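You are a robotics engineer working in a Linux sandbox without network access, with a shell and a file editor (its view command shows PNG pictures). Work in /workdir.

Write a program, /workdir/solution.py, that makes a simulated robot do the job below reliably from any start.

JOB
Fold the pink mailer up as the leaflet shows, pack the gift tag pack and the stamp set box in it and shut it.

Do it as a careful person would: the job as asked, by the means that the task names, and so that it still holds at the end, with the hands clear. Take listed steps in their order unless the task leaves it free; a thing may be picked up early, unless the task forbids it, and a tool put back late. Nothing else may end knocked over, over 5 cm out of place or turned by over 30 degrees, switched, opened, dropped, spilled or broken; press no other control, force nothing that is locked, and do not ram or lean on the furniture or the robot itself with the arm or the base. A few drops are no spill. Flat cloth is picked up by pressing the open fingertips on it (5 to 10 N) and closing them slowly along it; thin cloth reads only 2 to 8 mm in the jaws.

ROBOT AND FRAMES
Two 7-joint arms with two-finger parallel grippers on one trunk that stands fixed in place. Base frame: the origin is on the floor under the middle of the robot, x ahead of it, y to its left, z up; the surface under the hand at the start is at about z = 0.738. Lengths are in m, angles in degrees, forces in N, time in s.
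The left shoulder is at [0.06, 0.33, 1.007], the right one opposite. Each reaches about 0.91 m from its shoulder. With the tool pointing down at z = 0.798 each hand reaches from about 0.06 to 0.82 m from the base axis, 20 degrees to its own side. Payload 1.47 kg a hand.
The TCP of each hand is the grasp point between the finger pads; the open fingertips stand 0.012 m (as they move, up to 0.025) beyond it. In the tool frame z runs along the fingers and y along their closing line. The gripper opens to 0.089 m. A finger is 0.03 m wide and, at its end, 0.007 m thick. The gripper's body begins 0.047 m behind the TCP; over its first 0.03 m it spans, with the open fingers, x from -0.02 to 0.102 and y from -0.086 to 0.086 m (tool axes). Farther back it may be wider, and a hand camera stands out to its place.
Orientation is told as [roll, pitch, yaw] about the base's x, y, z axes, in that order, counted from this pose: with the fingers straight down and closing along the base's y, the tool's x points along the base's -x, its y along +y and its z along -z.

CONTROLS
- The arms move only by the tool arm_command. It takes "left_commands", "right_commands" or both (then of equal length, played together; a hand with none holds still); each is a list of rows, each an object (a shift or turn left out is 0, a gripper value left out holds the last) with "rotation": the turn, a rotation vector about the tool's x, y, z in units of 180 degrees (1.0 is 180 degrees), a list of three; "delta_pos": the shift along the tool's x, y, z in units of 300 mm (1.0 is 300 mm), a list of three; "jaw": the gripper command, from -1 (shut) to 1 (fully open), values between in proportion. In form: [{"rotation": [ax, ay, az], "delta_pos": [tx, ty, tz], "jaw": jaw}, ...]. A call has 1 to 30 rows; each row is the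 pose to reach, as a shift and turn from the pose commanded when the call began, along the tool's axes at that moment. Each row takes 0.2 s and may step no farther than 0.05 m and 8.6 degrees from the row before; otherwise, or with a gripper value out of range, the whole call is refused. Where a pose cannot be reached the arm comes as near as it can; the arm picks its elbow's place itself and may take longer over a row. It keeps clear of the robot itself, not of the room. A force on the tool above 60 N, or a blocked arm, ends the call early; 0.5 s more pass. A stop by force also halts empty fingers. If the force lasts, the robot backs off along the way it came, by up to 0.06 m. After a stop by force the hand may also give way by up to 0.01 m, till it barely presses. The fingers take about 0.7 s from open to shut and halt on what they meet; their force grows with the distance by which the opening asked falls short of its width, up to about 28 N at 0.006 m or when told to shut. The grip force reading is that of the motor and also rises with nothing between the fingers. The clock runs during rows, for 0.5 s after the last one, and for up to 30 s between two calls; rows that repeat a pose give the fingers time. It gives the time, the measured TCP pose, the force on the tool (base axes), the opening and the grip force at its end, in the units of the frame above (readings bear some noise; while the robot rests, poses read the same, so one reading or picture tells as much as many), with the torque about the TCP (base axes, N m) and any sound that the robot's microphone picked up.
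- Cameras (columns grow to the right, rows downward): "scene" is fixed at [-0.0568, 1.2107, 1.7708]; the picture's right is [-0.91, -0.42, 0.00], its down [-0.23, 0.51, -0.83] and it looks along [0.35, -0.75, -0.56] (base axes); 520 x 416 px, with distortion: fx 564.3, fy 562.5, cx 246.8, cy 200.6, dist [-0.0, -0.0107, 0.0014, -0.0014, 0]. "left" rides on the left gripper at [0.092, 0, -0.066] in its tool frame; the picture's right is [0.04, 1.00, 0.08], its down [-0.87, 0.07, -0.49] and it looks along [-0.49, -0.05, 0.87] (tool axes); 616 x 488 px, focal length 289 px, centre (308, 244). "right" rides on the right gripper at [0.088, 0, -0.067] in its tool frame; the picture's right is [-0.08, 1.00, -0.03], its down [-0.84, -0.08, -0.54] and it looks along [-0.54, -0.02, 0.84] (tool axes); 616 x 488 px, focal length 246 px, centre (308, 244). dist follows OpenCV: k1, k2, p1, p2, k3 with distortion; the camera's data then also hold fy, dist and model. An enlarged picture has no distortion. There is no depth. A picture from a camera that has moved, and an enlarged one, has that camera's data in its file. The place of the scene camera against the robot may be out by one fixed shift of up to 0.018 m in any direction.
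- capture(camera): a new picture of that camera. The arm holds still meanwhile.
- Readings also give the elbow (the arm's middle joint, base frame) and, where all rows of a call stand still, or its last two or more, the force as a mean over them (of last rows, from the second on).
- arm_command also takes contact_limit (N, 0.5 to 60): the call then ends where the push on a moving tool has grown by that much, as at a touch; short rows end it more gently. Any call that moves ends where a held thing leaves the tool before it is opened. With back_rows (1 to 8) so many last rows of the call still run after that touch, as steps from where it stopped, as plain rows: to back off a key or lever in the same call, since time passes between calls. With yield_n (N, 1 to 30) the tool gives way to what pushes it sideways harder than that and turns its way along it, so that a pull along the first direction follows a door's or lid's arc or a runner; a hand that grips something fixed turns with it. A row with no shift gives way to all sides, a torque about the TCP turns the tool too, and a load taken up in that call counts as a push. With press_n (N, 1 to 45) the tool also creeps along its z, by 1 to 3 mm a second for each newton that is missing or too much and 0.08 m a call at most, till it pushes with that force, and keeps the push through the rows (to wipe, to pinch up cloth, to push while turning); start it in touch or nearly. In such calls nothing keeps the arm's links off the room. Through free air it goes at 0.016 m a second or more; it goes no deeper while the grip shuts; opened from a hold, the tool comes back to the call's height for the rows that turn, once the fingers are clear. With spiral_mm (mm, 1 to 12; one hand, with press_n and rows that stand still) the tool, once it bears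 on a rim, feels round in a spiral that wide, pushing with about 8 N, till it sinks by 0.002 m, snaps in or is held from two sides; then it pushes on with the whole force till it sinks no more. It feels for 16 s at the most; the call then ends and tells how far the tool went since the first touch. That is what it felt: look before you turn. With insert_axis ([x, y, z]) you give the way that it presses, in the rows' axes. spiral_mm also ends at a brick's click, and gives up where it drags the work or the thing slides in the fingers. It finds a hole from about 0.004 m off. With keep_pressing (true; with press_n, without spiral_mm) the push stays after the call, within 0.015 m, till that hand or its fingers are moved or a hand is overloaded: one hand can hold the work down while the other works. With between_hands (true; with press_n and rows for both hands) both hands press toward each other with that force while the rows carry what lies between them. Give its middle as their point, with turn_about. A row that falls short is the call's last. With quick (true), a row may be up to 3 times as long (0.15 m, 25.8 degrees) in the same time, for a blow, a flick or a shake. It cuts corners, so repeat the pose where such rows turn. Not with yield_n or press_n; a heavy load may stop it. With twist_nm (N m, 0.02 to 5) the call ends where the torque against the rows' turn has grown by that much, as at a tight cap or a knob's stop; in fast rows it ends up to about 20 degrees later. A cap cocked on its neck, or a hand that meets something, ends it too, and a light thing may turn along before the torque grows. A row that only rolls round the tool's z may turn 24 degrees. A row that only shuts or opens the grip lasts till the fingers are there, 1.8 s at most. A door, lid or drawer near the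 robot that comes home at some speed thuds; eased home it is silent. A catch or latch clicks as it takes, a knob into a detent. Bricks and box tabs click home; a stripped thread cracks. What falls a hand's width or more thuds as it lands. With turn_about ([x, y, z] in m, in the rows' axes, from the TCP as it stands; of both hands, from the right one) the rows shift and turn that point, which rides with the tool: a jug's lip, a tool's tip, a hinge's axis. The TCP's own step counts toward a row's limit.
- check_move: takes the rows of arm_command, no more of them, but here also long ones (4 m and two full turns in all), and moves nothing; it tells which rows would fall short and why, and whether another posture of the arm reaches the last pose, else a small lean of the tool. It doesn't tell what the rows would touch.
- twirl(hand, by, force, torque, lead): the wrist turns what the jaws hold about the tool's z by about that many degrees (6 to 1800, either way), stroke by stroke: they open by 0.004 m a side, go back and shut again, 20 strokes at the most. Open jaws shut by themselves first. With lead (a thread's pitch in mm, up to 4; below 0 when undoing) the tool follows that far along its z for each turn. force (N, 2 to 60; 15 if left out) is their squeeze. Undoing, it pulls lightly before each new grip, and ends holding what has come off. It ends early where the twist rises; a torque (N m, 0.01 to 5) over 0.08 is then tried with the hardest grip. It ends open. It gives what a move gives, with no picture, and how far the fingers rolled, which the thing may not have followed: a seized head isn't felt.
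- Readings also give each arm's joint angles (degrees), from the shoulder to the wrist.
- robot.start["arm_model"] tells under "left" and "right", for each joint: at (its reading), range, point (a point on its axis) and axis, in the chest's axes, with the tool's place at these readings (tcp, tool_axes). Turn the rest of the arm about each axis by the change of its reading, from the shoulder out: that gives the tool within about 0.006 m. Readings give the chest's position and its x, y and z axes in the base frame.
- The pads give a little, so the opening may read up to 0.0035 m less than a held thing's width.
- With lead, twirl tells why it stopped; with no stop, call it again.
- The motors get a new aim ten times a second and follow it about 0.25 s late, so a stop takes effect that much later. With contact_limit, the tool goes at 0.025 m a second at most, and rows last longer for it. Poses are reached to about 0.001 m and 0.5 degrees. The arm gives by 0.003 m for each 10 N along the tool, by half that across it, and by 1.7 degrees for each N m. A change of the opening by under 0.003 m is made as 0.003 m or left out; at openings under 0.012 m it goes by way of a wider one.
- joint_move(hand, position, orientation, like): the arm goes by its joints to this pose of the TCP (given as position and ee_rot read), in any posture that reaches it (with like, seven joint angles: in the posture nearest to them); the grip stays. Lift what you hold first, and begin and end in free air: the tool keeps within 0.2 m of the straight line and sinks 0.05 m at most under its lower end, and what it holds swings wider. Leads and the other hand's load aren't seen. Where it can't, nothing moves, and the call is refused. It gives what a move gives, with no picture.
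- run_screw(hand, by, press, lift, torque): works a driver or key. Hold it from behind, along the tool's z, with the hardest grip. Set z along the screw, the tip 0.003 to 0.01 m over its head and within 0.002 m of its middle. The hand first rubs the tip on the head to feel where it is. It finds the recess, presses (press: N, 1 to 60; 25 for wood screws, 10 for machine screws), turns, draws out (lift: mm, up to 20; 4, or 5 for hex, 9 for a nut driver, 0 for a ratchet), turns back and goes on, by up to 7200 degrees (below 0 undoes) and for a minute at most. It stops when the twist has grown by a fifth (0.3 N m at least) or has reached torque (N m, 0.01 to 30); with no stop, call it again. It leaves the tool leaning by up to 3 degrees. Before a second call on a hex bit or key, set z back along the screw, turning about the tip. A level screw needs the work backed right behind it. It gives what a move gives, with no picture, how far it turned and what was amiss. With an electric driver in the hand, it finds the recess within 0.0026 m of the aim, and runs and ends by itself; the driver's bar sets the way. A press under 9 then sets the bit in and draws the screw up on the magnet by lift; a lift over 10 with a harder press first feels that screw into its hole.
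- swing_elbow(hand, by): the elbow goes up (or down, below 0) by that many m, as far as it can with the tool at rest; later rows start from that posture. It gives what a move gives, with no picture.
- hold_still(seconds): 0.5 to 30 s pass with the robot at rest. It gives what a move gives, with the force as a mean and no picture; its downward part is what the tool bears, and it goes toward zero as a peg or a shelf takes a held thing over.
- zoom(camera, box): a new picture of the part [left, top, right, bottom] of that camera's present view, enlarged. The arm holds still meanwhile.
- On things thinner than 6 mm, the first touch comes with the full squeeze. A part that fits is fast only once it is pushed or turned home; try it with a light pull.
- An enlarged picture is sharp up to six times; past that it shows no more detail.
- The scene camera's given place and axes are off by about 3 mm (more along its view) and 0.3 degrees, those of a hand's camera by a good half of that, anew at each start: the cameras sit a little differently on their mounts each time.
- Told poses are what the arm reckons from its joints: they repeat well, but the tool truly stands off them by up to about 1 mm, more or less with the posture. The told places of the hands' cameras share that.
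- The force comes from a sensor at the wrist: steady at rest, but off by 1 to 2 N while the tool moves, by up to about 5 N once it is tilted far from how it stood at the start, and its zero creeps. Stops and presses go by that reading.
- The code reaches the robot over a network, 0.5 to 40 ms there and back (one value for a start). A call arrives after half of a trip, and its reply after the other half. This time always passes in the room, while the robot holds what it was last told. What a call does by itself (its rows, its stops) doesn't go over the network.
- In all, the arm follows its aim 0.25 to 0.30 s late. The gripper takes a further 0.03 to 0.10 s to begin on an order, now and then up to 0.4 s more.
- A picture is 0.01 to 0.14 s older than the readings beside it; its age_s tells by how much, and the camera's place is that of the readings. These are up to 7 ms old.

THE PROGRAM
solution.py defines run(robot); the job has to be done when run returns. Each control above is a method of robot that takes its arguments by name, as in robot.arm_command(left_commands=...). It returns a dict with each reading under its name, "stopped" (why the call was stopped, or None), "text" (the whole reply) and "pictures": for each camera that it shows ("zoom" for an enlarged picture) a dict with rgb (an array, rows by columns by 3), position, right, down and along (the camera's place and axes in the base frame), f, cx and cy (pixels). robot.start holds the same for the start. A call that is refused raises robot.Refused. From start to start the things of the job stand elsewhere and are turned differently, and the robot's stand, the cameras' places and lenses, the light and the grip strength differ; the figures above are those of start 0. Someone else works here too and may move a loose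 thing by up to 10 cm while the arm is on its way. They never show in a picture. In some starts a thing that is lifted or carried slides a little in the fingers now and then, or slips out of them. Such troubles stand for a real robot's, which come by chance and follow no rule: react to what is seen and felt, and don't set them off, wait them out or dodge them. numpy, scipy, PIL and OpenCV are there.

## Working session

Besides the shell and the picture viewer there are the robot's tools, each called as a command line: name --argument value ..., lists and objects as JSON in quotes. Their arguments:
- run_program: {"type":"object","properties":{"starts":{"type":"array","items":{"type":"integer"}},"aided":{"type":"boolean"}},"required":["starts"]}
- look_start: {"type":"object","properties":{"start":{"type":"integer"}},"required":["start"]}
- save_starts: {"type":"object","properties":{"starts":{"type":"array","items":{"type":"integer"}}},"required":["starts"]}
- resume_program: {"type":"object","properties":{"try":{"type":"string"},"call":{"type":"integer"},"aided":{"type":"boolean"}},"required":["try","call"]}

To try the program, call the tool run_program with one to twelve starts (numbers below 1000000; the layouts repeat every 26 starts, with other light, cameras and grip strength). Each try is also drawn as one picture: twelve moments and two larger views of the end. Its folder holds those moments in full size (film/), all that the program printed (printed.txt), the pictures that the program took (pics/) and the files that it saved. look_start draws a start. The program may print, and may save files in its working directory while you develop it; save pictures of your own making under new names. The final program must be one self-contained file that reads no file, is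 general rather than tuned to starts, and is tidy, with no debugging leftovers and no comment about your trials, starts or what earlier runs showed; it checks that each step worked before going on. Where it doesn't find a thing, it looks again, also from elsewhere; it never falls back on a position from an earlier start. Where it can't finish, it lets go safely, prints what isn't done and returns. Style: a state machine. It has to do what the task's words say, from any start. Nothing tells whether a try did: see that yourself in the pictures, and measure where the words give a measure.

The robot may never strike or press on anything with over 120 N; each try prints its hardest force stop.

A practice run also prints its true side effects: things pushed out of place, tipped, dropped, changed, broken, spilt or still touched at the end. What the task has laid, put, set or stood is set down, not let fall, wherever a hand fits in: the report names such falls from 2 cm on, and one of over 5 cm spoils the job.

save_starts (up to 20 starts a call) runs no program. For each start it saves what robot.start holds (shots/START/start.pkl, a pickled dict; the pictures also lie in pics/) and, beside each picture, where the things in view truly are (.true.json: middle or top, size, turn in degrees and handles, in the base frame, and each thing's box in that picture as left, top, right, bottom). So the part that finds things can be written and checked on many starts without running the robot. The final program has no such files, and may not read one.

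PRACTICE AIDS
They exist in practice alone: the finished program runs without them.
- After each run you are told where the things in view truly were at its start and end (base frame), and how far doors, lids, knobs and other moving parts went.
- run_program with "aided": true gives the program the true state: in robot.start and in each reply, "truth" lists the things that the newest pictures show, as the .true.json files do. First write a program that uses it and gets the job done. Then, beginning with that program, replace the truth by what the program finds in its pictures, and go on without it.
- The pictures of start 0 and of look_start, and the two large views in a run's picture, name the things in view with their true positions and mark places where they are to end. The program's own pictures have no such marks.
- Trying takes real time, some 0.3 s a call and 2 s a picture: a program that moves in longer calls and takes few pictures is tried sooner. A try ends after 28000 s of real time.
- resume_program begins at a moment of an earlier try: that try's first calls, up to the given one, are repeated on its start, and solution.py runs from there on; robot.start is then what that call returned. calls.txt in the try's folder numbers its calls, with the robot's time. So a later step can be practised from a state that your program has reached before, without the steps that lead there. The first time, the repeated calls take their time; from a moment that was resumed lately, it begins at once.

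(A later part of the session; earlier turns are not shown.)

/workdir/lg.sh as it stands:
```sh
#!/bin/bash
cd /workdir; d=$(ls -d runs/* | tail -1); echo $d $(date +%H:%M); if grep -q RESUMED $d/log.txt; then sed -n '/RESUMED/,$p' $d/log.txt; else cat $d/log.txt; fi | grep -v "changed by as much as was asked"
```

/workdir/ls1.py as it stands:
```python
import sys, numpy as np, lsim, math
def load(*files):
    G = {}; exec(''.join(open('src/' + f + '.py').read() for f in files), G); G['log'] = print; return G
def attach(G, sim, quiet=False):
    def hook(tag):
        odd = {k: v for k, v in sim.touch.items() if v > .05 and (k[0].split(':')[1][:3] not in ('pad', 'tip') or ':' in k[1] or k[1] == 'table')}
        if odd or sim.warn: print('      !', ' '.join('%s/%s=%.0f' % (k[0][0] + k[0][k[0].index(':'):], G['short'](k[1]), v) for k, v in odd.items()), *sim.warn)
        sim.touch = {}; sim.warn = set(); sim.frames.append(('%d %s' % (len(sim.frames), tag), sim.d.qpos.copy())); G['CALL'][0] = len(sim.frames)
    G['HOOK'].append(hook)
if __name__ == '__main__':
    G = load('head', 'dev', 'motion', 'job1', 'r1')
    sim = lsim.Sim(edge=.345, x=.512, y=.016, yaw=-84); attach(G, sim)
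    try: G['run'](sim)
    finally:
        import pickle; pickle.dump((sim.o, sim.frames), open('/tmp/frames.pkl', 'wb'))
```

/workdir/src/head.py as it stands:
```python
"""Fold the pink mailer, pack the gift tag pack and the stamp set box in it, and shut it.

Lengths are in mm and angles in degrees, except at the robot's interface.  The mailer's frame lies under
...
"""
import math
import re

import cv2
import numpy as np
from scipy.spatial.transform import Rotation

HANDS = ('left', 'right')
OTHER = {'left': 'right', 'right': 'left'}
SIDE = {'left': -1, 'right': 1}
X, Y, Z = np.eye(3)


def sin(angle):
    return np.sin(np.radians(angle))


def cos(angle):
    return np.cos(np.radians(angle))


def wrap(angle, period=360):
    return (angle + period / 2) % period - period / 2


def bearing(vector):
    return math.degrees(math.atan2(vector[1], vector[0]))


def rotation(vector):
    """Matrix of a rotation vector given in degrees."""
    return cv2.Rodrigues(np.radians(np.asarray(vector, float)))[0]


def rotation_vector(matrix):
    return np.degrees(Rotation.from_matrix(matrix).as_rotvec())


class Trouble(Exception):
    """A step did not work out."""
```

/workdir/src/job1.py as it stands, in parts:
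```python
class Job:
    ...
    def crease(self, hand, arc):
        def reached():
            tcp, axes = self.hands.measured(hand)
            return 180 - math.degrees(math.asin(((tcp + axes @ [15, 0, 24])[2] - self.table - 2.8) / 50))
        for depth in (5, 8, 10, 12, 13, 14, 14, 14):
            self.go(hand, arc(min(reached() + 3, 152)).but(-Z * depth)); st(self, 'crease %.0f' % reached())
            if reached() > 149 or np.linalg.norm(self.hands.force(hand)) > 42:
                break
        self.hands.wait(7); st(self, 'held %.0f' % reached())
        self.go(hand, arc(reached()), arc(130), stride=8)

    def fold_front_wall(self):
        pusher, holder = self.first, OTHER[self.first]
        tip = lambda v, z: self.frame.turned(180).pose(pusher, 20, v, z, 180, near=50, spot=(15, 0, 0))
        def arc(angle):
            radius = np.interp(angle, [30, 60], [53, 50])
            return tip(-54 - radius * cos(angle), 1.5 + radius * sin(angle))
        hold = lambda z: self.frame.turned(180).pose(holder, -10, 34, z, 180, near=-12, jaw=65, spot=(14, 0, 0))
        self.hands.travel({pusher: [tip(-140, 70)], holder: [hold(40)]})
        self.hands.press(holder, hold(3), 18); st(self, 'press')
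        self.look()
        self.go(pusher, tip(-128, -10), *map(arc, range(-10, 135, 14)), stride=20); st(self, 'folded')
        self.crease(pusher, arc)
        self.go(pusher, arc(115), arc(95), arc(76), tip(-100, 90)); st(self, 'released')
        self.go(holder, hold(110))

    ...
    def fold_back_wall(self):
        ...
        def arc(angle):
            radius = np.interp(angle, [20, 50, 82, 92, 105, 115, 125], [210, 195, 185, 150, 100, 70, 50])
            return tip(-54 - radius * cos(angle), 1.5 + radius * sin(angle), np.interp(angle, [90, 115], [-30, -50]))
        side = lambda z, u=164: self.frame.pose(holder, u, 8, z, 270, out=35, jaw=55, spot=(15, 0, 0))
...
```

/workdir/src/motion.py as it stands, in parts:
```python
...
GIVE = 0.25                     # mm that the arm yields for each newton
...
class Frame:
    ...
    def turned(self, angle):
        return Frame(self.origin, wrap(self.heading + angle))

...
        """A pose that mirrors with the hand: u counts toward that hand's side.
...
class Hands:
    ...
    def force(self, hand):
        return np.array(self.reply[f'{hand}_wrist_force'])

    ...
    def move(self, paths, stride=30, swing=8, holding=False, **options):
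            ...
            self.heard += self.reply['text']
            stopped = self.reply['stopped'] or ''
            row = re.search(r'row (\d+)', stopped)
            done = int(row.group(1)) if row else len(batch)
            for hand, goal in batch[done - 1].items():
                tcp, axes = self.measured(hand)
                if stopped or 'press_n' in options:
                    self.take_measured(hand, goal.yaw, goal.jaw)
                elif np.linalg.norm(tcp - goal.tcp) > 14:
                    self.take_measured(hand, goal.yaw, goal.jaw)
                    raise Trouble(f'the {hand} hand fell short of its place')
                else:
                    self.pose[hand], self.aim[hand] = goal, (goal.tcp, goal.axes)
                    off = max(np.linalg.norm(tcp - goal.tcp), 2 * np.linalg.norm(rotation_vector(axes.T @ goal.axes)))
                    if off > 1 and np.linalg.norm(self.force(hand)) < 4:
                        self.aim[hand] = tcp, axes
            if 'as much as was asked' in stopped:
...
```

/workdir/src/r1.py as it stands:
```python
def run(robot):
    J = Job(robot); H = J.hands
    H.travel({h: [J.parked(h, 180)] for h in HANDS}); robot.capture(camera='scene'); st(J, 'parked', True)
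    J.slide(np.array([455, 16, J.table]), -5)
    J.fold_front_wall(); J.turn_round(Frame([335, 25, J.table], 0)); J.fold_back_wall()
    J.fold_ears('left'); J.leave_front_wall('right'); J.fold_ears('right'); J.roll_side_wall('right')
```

```bash
cd /workdir && python3 - <<'EOF'
s=open('src/motion.py').read()
s=s.replace("np.linalg.norm(tcp - goal.tcp) > 14:","np.linalg.norm(tcp - goal.tcp) > 8 + 2 * GIVE * np.linalg.norm(self.force(hand)):")
open('src/motion.py','w').write(s)
s=open('src/job1.py').read()
s=s.replace("tip = lambda v, z: self.frame.turned(180).pose(pusher, 20, v, z, 180, near=50,","tip = lambda v, z, near=50: self.frame.turned(180).pose(pusher, 25, v, z, 180, near=near,")
s=s.replace("""            return tip(-54 - radius * cos(angle), 1.5 + radius * sin(angle))
""","""            return tip(-54 - radius * cos(angle), 1.5 + radius * sin(angle), np.interp(angle, [80, 125], [50, 26]))
""")
s=s.replace("pose(holder, -10, 34, z, 180, near=-12,","pose(holder, 22, 42, z, 180, near=-14,")
s=s.replace("np.interp(angle, [90, 115], [-30, -50]))","np.interp(angle, [90, 115], [-30, -50]), np.interp(angle, [100, 130], [50, 26]))")
s=s.replace("(5, 8, 10, 12, 13, 14, 14, 14)","(2, 4, 5, 6, 7, 8, 9, 10)").replace("reached() + 3, 152","reached() + 5, 152").replace("> 42:","> 32:")
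open('src/job1.py','w').write(s)
EOF
python3 ls1.py | cut -c1-160 | grep -B1 -A0 '!' | grep -v '^--' | head -12; ./mk.sh "src/head.py src/dev.py src/motion.py src/job1.py src/r1.py"
```

```text
#11 45s press side R:F(4 0 18)e(0 0 0) M(554 27 746) 0 t0
      !  IK left
#21 67s released R:F(1 1 26)e(-3 0 -0) M(594 24 746) -12 t0 bw=78 lbe=-0 lid=7 rbe=-0
      ! l:camera/lid=0
#30 100s ear folded L:F(-2 -0 1)e(-0 -0 0) R:F(2 1 0)e(1 0 0) M(499 21 746) -0 t0 bw=72 fw=88 rbe=142
      ! r:body/llw=4
#35 114s lowered M(499 21 746) -0 t0 low=0 rfe=82 riw=5 row=24 rwt=6
      ! r:ribb/liw=2
#36 115s upright M(499 21 746) 0 t0 rbe=88 rfe=89 row=86
      ! r:ribb/liw=2
```

run_program --starts '[7]' --aided true

```text
start 7: the program ran to its end; ended at 143 s after 76 calls; force stops 0; side effects: swap box front is still touched; picture: runs/020_start7/film.png
truly, at the start (base frame, m): pink mailer middle [0.512, 0.016, 0.751], turned -84.0 degrees; gift tag pack middle [0.59, 0.325, 0.758], turned 155.0 degrees; pink mailer inside top [0.516, 0.016, 0.752], turned -84.0 degrees; stamp set box middle [0.516, -0.27, 0.757], turned 103.0 degrees; pink mailer right front ear middle [0.441, -0.101, 0.751], turned to -0.0 degrees (shut 90.0, open 0.0); pink mailer right inner wall middle [0.531, -0.169, 0.751], turned to 0.0 degrees (shut 90.0, open 0.0); pink mailer right wall top middle [0.528, -0.136, 0.751], turned to 0.0 degrees (shut 90.0, open 0.0); pink mailer left front ear middle [0.418, 0.115, 0.751], turned to -0.0 degrees (shut 90.0, open 0.0); pink mailer left wall top middle [0.497, 0.168, 0.751], turned to 0.0 degrees (shut 90.0, open 0.0); pink mailer left inner wall middle [0.493, 0.201, 0.751], turned to 0.0 degrees (shut 90.0, open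 0.0); pink mailer right outer wall middle [0.524, -0.103, 0.751], turned to -0.0 degrees (shut 90.0, open 0.0); pink mailer left outer wall middle [0.5, 0.134, 0.751], turned to -0.0 degrees (shut 90.0, open 0.0); pink mailer left back ear middle [0.584, 0.132, 0.751], turned to 0.0 degrees (shut 90.0, open 0.0); pink mailer front wall middle [0.428, 0.007, 0.751], turned to 0.0 degrees (shut 90.0, open 0.0); pink mailer right back ear middle [0.606, -0.084, 0.751], turned to 0.0 degrees (shut 90.0, open 0.0); pink mailer back wall middle [0.596, 0.024, 0.751], turned to -0.0 degrees (shut 90.0, open 0.0)
truly, at the end (base frame, m): pink mailer middle [0.498, 0.021, 0.751], turned 90.0 degrees; gift tag pack middle [0.59, 0.325, 0.758], turned 155.0 degrees; pink mailer inside top [0.494, 0.021, 0.752], turned 90.0 degrees; stamp set box middle [0.516, -0.27, 0.757], turned 103.0 degrees; pink mailer front wall middle [0.552, 0.021, 0.781], turned to 88.8 degrees (shut 90.0, open 0.0); pink mailer right front ear middle [0.529, 0.109, 0.78], turned to 84.3 degrees (shut 90.0, open 0.0); pink mailer right back ear middle [0.463, 0.11, 0.783], turned to 82.6 degrees (shut 90.0, open 0.0); pink mailer right outer wall middle [0.499, 0.14, 0.751], turned to 0.7 degrees (shut 90.0, open 0.0); pink mailer left wall top middle [0.497, -0.107, 0.801], turned to 37.7 degrees (shut 90.0, open 0.0); pink mailer back wall middle [0.439, 0.022, 0.781], turned to 81.2 degrees (shut 90.0, open 0.0); pink mailer left inner wall middle [0.497, -0.082, 0.821], turned to 58.6 degrees (shut 90.0, open 0.0); pink mailer right wall top middle [0.499, 0.174, 0.752], turned to 0.9 degrees (shut 90.0, open 0.0); pink mailer left front ear middle [0.528, -0.066, 0.78], turned to 85.3 degrees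 (shut 90.0, open 0.0); pink mailer left lid wing middle [0.426, -0.078, 0.863], turned to 0.3 degrees (shut 90.0, open 0.0); pink mailer lid middle [0.426, 0.022, 0.863], turned to -0.1 degrees (shut 90.0, open 0.0); pink mailer right lid wing middle [0.427, 0.121, 0.863], turned to 0.0 degrees (shut 90.0, open 0.0)
truly, parts that move: pink mailer right front ear turns from 90 (shut) to 0 (open) degrees: -0 at the start, -52.2 to 151.9 on the way, 84.3 at the end; pink mailer right inner wall turns from 90 (shut) to 0 (open) degrees: 0 at the start, 0 to 0.1 on the way, 0.1 at the end; pink mailer right wall top turns from 90 (shut) to 0 (open) degrees: 0 at the start, 0 to 0.9 on the way, 0.9 at the end; pink mailer left front ear turns from 90 (shut) to 0 (open) degrees: -0 at the start, -52.2 to 151.7 on the way, 85.3 at the end; pink mailer left wall top turns from 90 (shut) to 0 (open) degrees: 0 at the start, -0.4 to 73.5 on the way, 37.7 at the end; pink mailer left inner wall turns from 90 (shut) to 0 (open) degrees: 0 at the start, 0 to 110.8 on the way, 58.6 at the end; pink mailer right outer wall turns from 90 (shut) to 0 (open) degrees: -0 at the start, -0 to 8.9 on the way, 0.7 at the end; pink mailer left outer wall turns from 90 (shut) to 0 (open) degrees: -0 at the start, -0 to 90.4 on the way, 90 at the end
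```

```bash
cd /workdir && ./lg.sh | cut -c1-220 | grep -v "looked\|parked\|gripped"
```

```text
runs/020_start7 04:35
#5 8s slid L:F(-1 4 11)e(0 0 0) R:F(2 3 11)e(0 0 0) M(440 15 751) -178 t0
#9 14s press R:F(4 -4 20)e(0 0 0) M(438 15 751) -178 t0
#10 18s folded L:F(1 -4 1)e(0 -1 1) R:F(2 4 15)e(0 4 0) M(443 18 751) -180 t0 fw=124
#11 18s crease 138 L:F(1 -2 3)e(1 1 2) R:F(2 4 17)e(0 4 -0) M(443 18 751) -180 t0 fw=133
#12 19s crease 143 L:F(-0 -3 11)e(1 1 5) R:F(2 4 17)e(0 4 -0) M(443 18 751) -180 t0 fw=140 lfe=-8 rfe=-8
#13 20s crease 148 L:F(-1 -5 15)e(1 0 7) R:F(2 4 17)e(0 4 -0) M(443 18 751) -180 t0 fw=145 lfe=-20 rfe=-20
#14 21s crease 151 L:F(-3 -5 18)e(1 0 8) R:F(2 4 17)e(0 4 -0) M(443 18 751) -180 t0 fw=148 lfe=-31 rfe=-31
#15 28s held 155 L:F(1 -1 11)e(1 2 5) R:F(2 4 17)e(0 4 -0) M(443 18 751) -180 t0 fw=153 lfe=-52 rfe=-52
#17 31s released R:F(2 4 17)e(0 4 -0) M(443 18 751) -180 t0 fw=90 lfe=-27 rfe=-27
#23 45s turned M(573 25 751) 0 t0 fw=100
#24 47s left M(573 24 751) 0 t0 fw=90
#27 52s press side L:F(0 1 0)e(-3 0 -3) R:F(6 -3 19)e(0 0 0) M(576 29 751) 0 t0
#28 56s upright L:F(-1 -1 1)e(1 -1 1) R:F(5 -2 22)e(-1 1 -0) M(578 30 752) 0 t1 bw=72 lid=10 tf=3
#29 59s folded L:F(0 -1 3)e(0 -0 0) R:F(5 -2 23)e(-1 1 -0) M(578 30 751) -1 t0 bw=130 lid=1 tf=1
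#30 59s crease 138 L:F(-1 -3 5)e(0 -1 2) R:F(5 -2 22)e(-2 1 -0) M(578 30 751) -1 t0 bw=136
#31 60s crease 142 L:F(-5 -6 12)e(0 -1 6) R:F(6 -3 23)e(-2 2 -0) M(580 30 751) -1 t0 bw=140 lbe=-4 rbe=-4
#32 61s crease 144 L:F(-5 -7 15)e(-0 -1 8) R:F(6 -2 22)e(-1 2 -1) M(581 30 751) -1 t0 bw=142 lbe=-9 rbe=-9
#33 62s crease 146 L:F(-5 -8 17)e(0 -0 9) R:F(6 -2 22)e(-2 2 -1) M(581 30 751) -1 t0 bw=144 lbe=-14 rbe=-14
#34 62s crease 147 L:F(-6 -8 18)e(0 -0 10) R:F(6 -2 22)e(-2 2 -1) M(581 30 751) -1 t0 bw=146 lbe=-19 rbe=-19
#35 63s crease 149 L:F(-7 -9 20)e(0 0 11) R:F(6 -1 22)e(-2 2 -1) M(581 30 751) -1 t0 bw=148 lbe=-23 rbe=-23
#36 64s crease 150 L:F(-7 -9 20)e(0 1 11) R:F(6 -2 22)e(-2 2 -1) M(581 30 751) -1 t0 lbe=-27 rbe=-27
#37 71s held 154 L:F(-3 -3 14)e(0 2 9) R:F(6 -2 23)e(-2 2 -1) M(581 30 751) -1 t0 bw=153 fw=83 lbe=-45 lid=-3 rbe=-45
#39 76s released R:F(6 -3 24)e(-2 2 -1) M(581 30 751) -1 t0 lbe=-22 rbe=-22
#47 91s ear folded M(500 20 751) 0 t0 bw=84 fw=88 lbe=149
#50 97s ear folded M(500 20 751) 0 t0 bw=81 lbe=83 lfe=152
#53 102s ears done M(500 20 751) 0 t0 lfe=84
#54 104s left M(501 21 751) 0 t0
#60 115s ear folded R:F(2 2 0)e(0 -0 0) M(498 21 751) -1 t0 rbe=145
#63 122s ear folded M(500 20 751) 0 t0 bw=79 rbe=81 rfe=152
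#66 127s ears done M(499 21 751) 0 t0 rfe=84
#67 129s lifted L:F(0 1 2)e(0 -0 -0) M(498 23 764) 0 t9 low=9
#68 130s under L:F(0 0 2)e(1 -1 -0) M(498 23 764) 0 t9
#69 131s lowered L:F(-0 -1 4)e(0 -0 0) R:F(1 1 -0)e(1 -0 -0) M(498 21 751) 0 t0 low=1 riw=7 row=23 rwt=8
#70 133s upright L:F(-0 0 3)e(-0 -0 0) R:F(2 1 -0)e(-0 -0 0) M(498 22 751) 0 t0 rbe=88 rfe=89 row=86
#71 134s level L:F(-2 -0 2)e(-1 -1 0) R:F(2 0 2)e(0 0 1) M(498 22 751) 0 t0 rbe=90 riw=33 row=90 rwt=50
#72 136s down L:F(-0 0 3)e(1 -1 -0) M(498 21 751) 0 t0 riw=58 rwt=70
#73 137s nearly L:F(-0 0 2)e(1 -1 -0) R:F(-1 0 2)e(-0 -1 -0) M(498 21 751) 0 t0 riw=77 row=89 rwt=74
#74 138s closer L:F(0 0 3)e(1 -1 0) M(498 21 751) 0 t0 bw=81 riw=103 rwt=71
#75 140s pinched L:F(-0 -0 4)e(1 -1 0) R:F(0 1 -3)e(0 -0 0) R:w9.2 M(498 20 752) 0 t1 bw=81 fw=89 lbe=83 lfe=84 low=1 lwt=1 rbe=90 rfe=90 riw=111 rlw=0 row=90 rwt=69
#76 143s side done L:F(-0 -0 3)e(1 -1 -0) M(498 21 751) 0 t0 rfe=85 riw=59 rwt=38
real time 242
```

```bash
cd /workdir && ls && ls runs && cat mk.sh lg.sh
```

```text
lg.sh
log.txt
ls1.py
lsim.py
mk.sh
mont.py
old
ortho.py
outline.py
pics
rec.py
replay.py
runs
shots
show.py
solution.py
src
start0
002_start2
003_start7
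004_start2
005_start7
006_start7
007_start7
008_start7
009_start7
010_start7
011_start7
012_start7
013_start7
014_start7
015_start7
016_start7
017_start7
018_start7
019_start7
020_start7
#!/bin/bash
# mk.sh "files" [try call]
cd /workdir; cat $1 src/shim.py > solution.py
if [ -n "$2" ]; then echo "RESUME = ('$2', $3)" >> solution.py; else echo "RESUME = (None, 0)" >> solution.py; fi
python3 -c "import ast;ast.parse(open('solution.py').read())"
#!/bin/bash
cd /workdir; d=$(ls -d runs/* | tail -1); echo $d $(date +%H:%M); if grep -q RESUMED $d/log.txt; then sed -n '/RESUMED/,$p' $d/log.txt; else cat $d/log.txt; fi | grep -v "changed by as much as was asked"
```

```bash
cd /workdir && cat src/head.py src/motion.py
```

```text
"""Fold the pink mailer, pack the gift tag pack and the stamp set box in it, and shut it.

Lengths are in mm and angles in degrees, except at the robot's interface.  The mailer's frame lies under
the middle of its floor: v points from the lid to the front wall, u to the right of that, z up.
"""
import math
import re

import cv2
import numpy as np
from scipy.spatial.transform import Rotation

HANDS = ('left', 'right')
OTHER = {'left': 'right', 'right': 'left'}
SIDE = {'left': -1, 'right': 1}
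X, Y, Z = np.eye(3)


def sin(angle):
    return np.sin(np.radians(angle))


def cos(angle):
    return np.cos(np.radians(angle))


def wrap(angle, period=360):
    return (angle + period / 2) % period - period / 2


def bearing(vector):
    return math.degrees(math.atan2(vector[1], vector[0]))


def rotation(vector):
    """Matrix of a rotation vector given in degrees."""
    return cv2.Rodrigues(np.radians(np.asarray(vector, float)))[0]


def rotation_vector(matrix):
    return np.degrees(Rotation.from_matrix(matrix).as_rotvec())


class Trouble(Exception):
    """A step did not work out."""


# ---------------------------------------------------------------- moving the hands

DOWN = np.diag([-1.0, 1.0, -1.0])
FULL_JAW = 88.8
GIVE = 0.25                     # mm that the arm yields for each newton


def finger_reach(jaw):
    """How far the fingertips stand beyond the TCP at this opening."""
    return np.interp(jaw, [0, 15, 30, 45, 60, 75, FULL_JAW], [24, 24.7, 24.5, 23.2, 20.8, 17, 12])


class Pose:
    """A hand's pose, told by a point at its fingertips.

    yaw counts on past a half turn, so that blends stay in the wrist's range; lean is a level rotation vector.
    spot names the point: (x, y, finger) is that far from the tip of finger 1 or -1, or from midway for 0.
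    """

    def __init__(self, point, yaw, lean=(0, 0), jaw=0.0, spot=(0, 0, 0)):
        self.values = np.r_[point, yaw, lean, jaw, spot].astype(float)
        self.point, self.yaw, self.lean, self.jaw, self.spot = self.values[:3], yaw, self.values[4:6], jaw, spot
        self.axes = rotation([*lean, 0]) @ rotation(Z * yaw) @ DOWN
        self.tcp = self.point - self.axes @ [spot[0], spot[1] + spot[2] * jaw / 2, finger_reach(jaw)]

    @classmethod
    def of_axes(cls, point, axes, near_yaw, jaw, spot=(0, 0, 0)):
        turn = axes @ DOWN
        hinge = np.cross(Z, turn[:, 2])
        lean = hinge / max(np.linalg.norm(hinge), 1e-9) * math.degrees(math.atan2(np.linalg.norm(hinge), turn[2, 2]))
        yaw = bearing((rotation(-lean) @ turn)[:, 0])
        return cls(point, near_yaw + wrap(yaw - near_yaw), lean[:2], jaw, spot)

    def blend(self, other, share):
        values = self.values + (other.values - self.values) * share
        return Pose(values[:3], values[3], values[4:6], values[6], values[7:])

    def but(self, shift=0, jaw=None):
        return Pose(self.point + shift, self.yaw, self.lean, self.jaw if jaw is None else jaw, self.spot)

    def swung(self, pivot, turn):
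        """This pose turned about a point by a rotation vector."""
        turn = rotation(turn)
        return Pose.of_axes(pivot + turn @ (self.point - pivot), turn @ self.axes, self.yaw, self.jaw, self.spot)


class Frame:
    """A level frame on the table; heading is the bearing of its v axis."""

    def __init__(self, origin, heading):
        self.origin, self.heading = np.array(origin, float), heading
        self.axes = rotation(Z * (heading - 90))

    def to_base(self, point):
        return self.origin + np.asarray(point) @ self.axes.T

    def from_base(self, point):
        return (np.asarray(point) - self.origin) @ self.axes

    def turned(self, angle):
        return Frame(self.origin, wrap(self.heading + angle))

    def pose(self, hand, u, v, z, spin, out=0, near=0, jaw=0, spot=(0, 0, 0)):
        """A pose that mirrors with the hand: u counts toward that hand's side.

        The camera sticks out toward the robot at spin 0, toward the other hand at 90 and away from the robot
        at 180.  The hand leans to its own side by out and toward the robot by near.
        """
        side = SIDE[hand]
        yaw = self.heading - side * spin
        lean = rotation(self.axes[:, 0] * near) @ rotation(self.axes[:, 1] * side * out)
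        return Pose.of_axes(self.to_base([side * u, v, z]), lean @ rotation(Z * yaw) @ DOWN, yaw, jaw,
                            (spot[0], -side * spot[1], -side * spot[2]))


class Hands:
    """Turns paths of poses into rows for arm_command and keeps track of the commanded poses."""

    def __init__(self, robot):
        self.robot, self.reply, self.heard = robot, robot.start, ''
        self.pose, self.aim = {}, {}
        for hand in HANDS:
            spin = 360 if self.reply[f'{hand}_joint angles'][6] > 0 else 0
            self.take_measured(hand, -SIDE[hand] * spin, self.opening(hand))

    def measured(self, hand):
        axes = Rotation.from_euler('xyz', self.reply[f'{hand}_ee_rot'], degrees=True).as_matrix() @ DOWN
        return np.array(self.reply[f'{hand}_position']) * 1000, axes

    def force(self, hand):
        return np.array(self.reply[f'{hand}_wrist_force'])

    def opening(self, hand):
        return self.reply[f'{hand}_grip_width'] * 1000

    def take_measured(self, hand, near_yaw, jaw):
        tcp, axes = self.measured(hand)
        self.pose[hand] = Pose.of_axes(tcp + axes[:, 2] * finger_reach(jaw), axes, near_yaw, jaw)
        self.aim[hand] = tcp - GIVE * self.force(hand), axes

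    def wait(self, seconds):
        self.reply = self.robot.hold_still(seconds=seconds)
        self.heard += self.reply['text']

    def steps(self, paths, stride, swing):
        """Cuts the paths, which are played together, into steps of at most stride mm and swing degrees."""
        steps, last = [], {hand: self.pose[hand] for hand in paths}
        for index in range(max(map(len, paths.values()))):
            goal = {hand: path[min(index, len(path) - 1)] for hand, path in paths.items()}
            count = 1
            for hand in paths:
                fine = [last[hand].blend(goal[hand], share) for share in np.linspace(0, 1, 9)]
                for a, b in zip(fine, fine[1:]):
                    need = max(np.linalg.norm(b.tcp - a.tcp) / stride, abs(b.jaw - a.jaw) / 20,
                               np.linalg.norm(rotation_vector(a.axes.T @ b.axes)) / swing)
                    count = max(count, math.ceil(8 * need - 0.01))
            steps += [{hand: last[hand].blend(goal[hand], (i + 1) / count) for hand in paths} for i in range(count)]
            last = goal
        return steps

    def row(self, hand, pose):
        tcp, axes = self.aim[hand]
        return {'delta_pos': ((pose.tcp - tcp) @ axes / 300).tolist(),
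                'rotation': (rotation_vector(axes.T @ pose.axes) / 180).tolist(),
                'jaw': float(np.clip(2 * pose.jaw / FULL_JAW - 1, -1, 1))}

    def move(self, paths, stride=30, swing=8, holding=False, **options):
        """Plays {hand: poses}.  Returns False where the touch asked for with contact_limit ended it."""
        steps = self.steps(paths, stride, swing)
        while steps:
            batch = steps[:30]
            rows = {f'{hand}_commands': [self.row(hand, step[hand]) for step in batch] for hand in paths}
            self.reply = self.robot.arm_command(**rows, **options)
            self.heard += self.reply['text']
            stopped = self.reply['stopped'] or ''
            row = re.search(r'row (\d+)', stopped)
            done = int(row.group(1)) if row else len(batch)
            for hand, goal in batch[done - 1].items():
                tcp, axes = self.measured(hand)
                if stopped or 'press_n' in options:
                    self.take_measured(hand, goal.yaw, goal.jaw)
                elif np.linalg.norm(tcp - goal.tcp) > 8 + 2 * GIVE * np.linalg.norm(self.force(hand)):
                    self.take_measured(hand, goal.yaw, goal.jaw)
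                    raise Trouble(f'the {hand} hand fell short of its place')
                else:
                    self.pose[hand], self.aim[hand] = goal, (goal.tcp, goal.axes)
                    off = max(np.linalg.norm(tcp - goal.tcp), 2 * np.linalg.norm(rotation_vector(axes.T @ goal.axes)))
                    if off > 1 and np.linalg.norm(self.force(hand)) < 4:
                        self.aim[hand] = tcp, axes
            if 'as much as was asked' in stopped:
                return False
            if stopped and (holding or 'left the tool' not in stopped):
                raise Trouble(stopped)
            if stopped:
                steps = self.steps({hand: [step[hand] for step in steps[done - 1:]] for hand in paths}, stride, swing)
            else:
                steps = steps[done:]
        return True

    def travel(self, paths):
        """A fast move through free air."""
        self.move(paths, stride=80, swing=22, quick=True)

    def press(self, hand, pose, force):
        """Sets the fingertips down at this pose and leaves them pressing."""
        self.move({hand: [pose.but(Z * 2)]})
        self.move({hand: [pose] * 3}, press_n=force, keep_pressing=True)
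```

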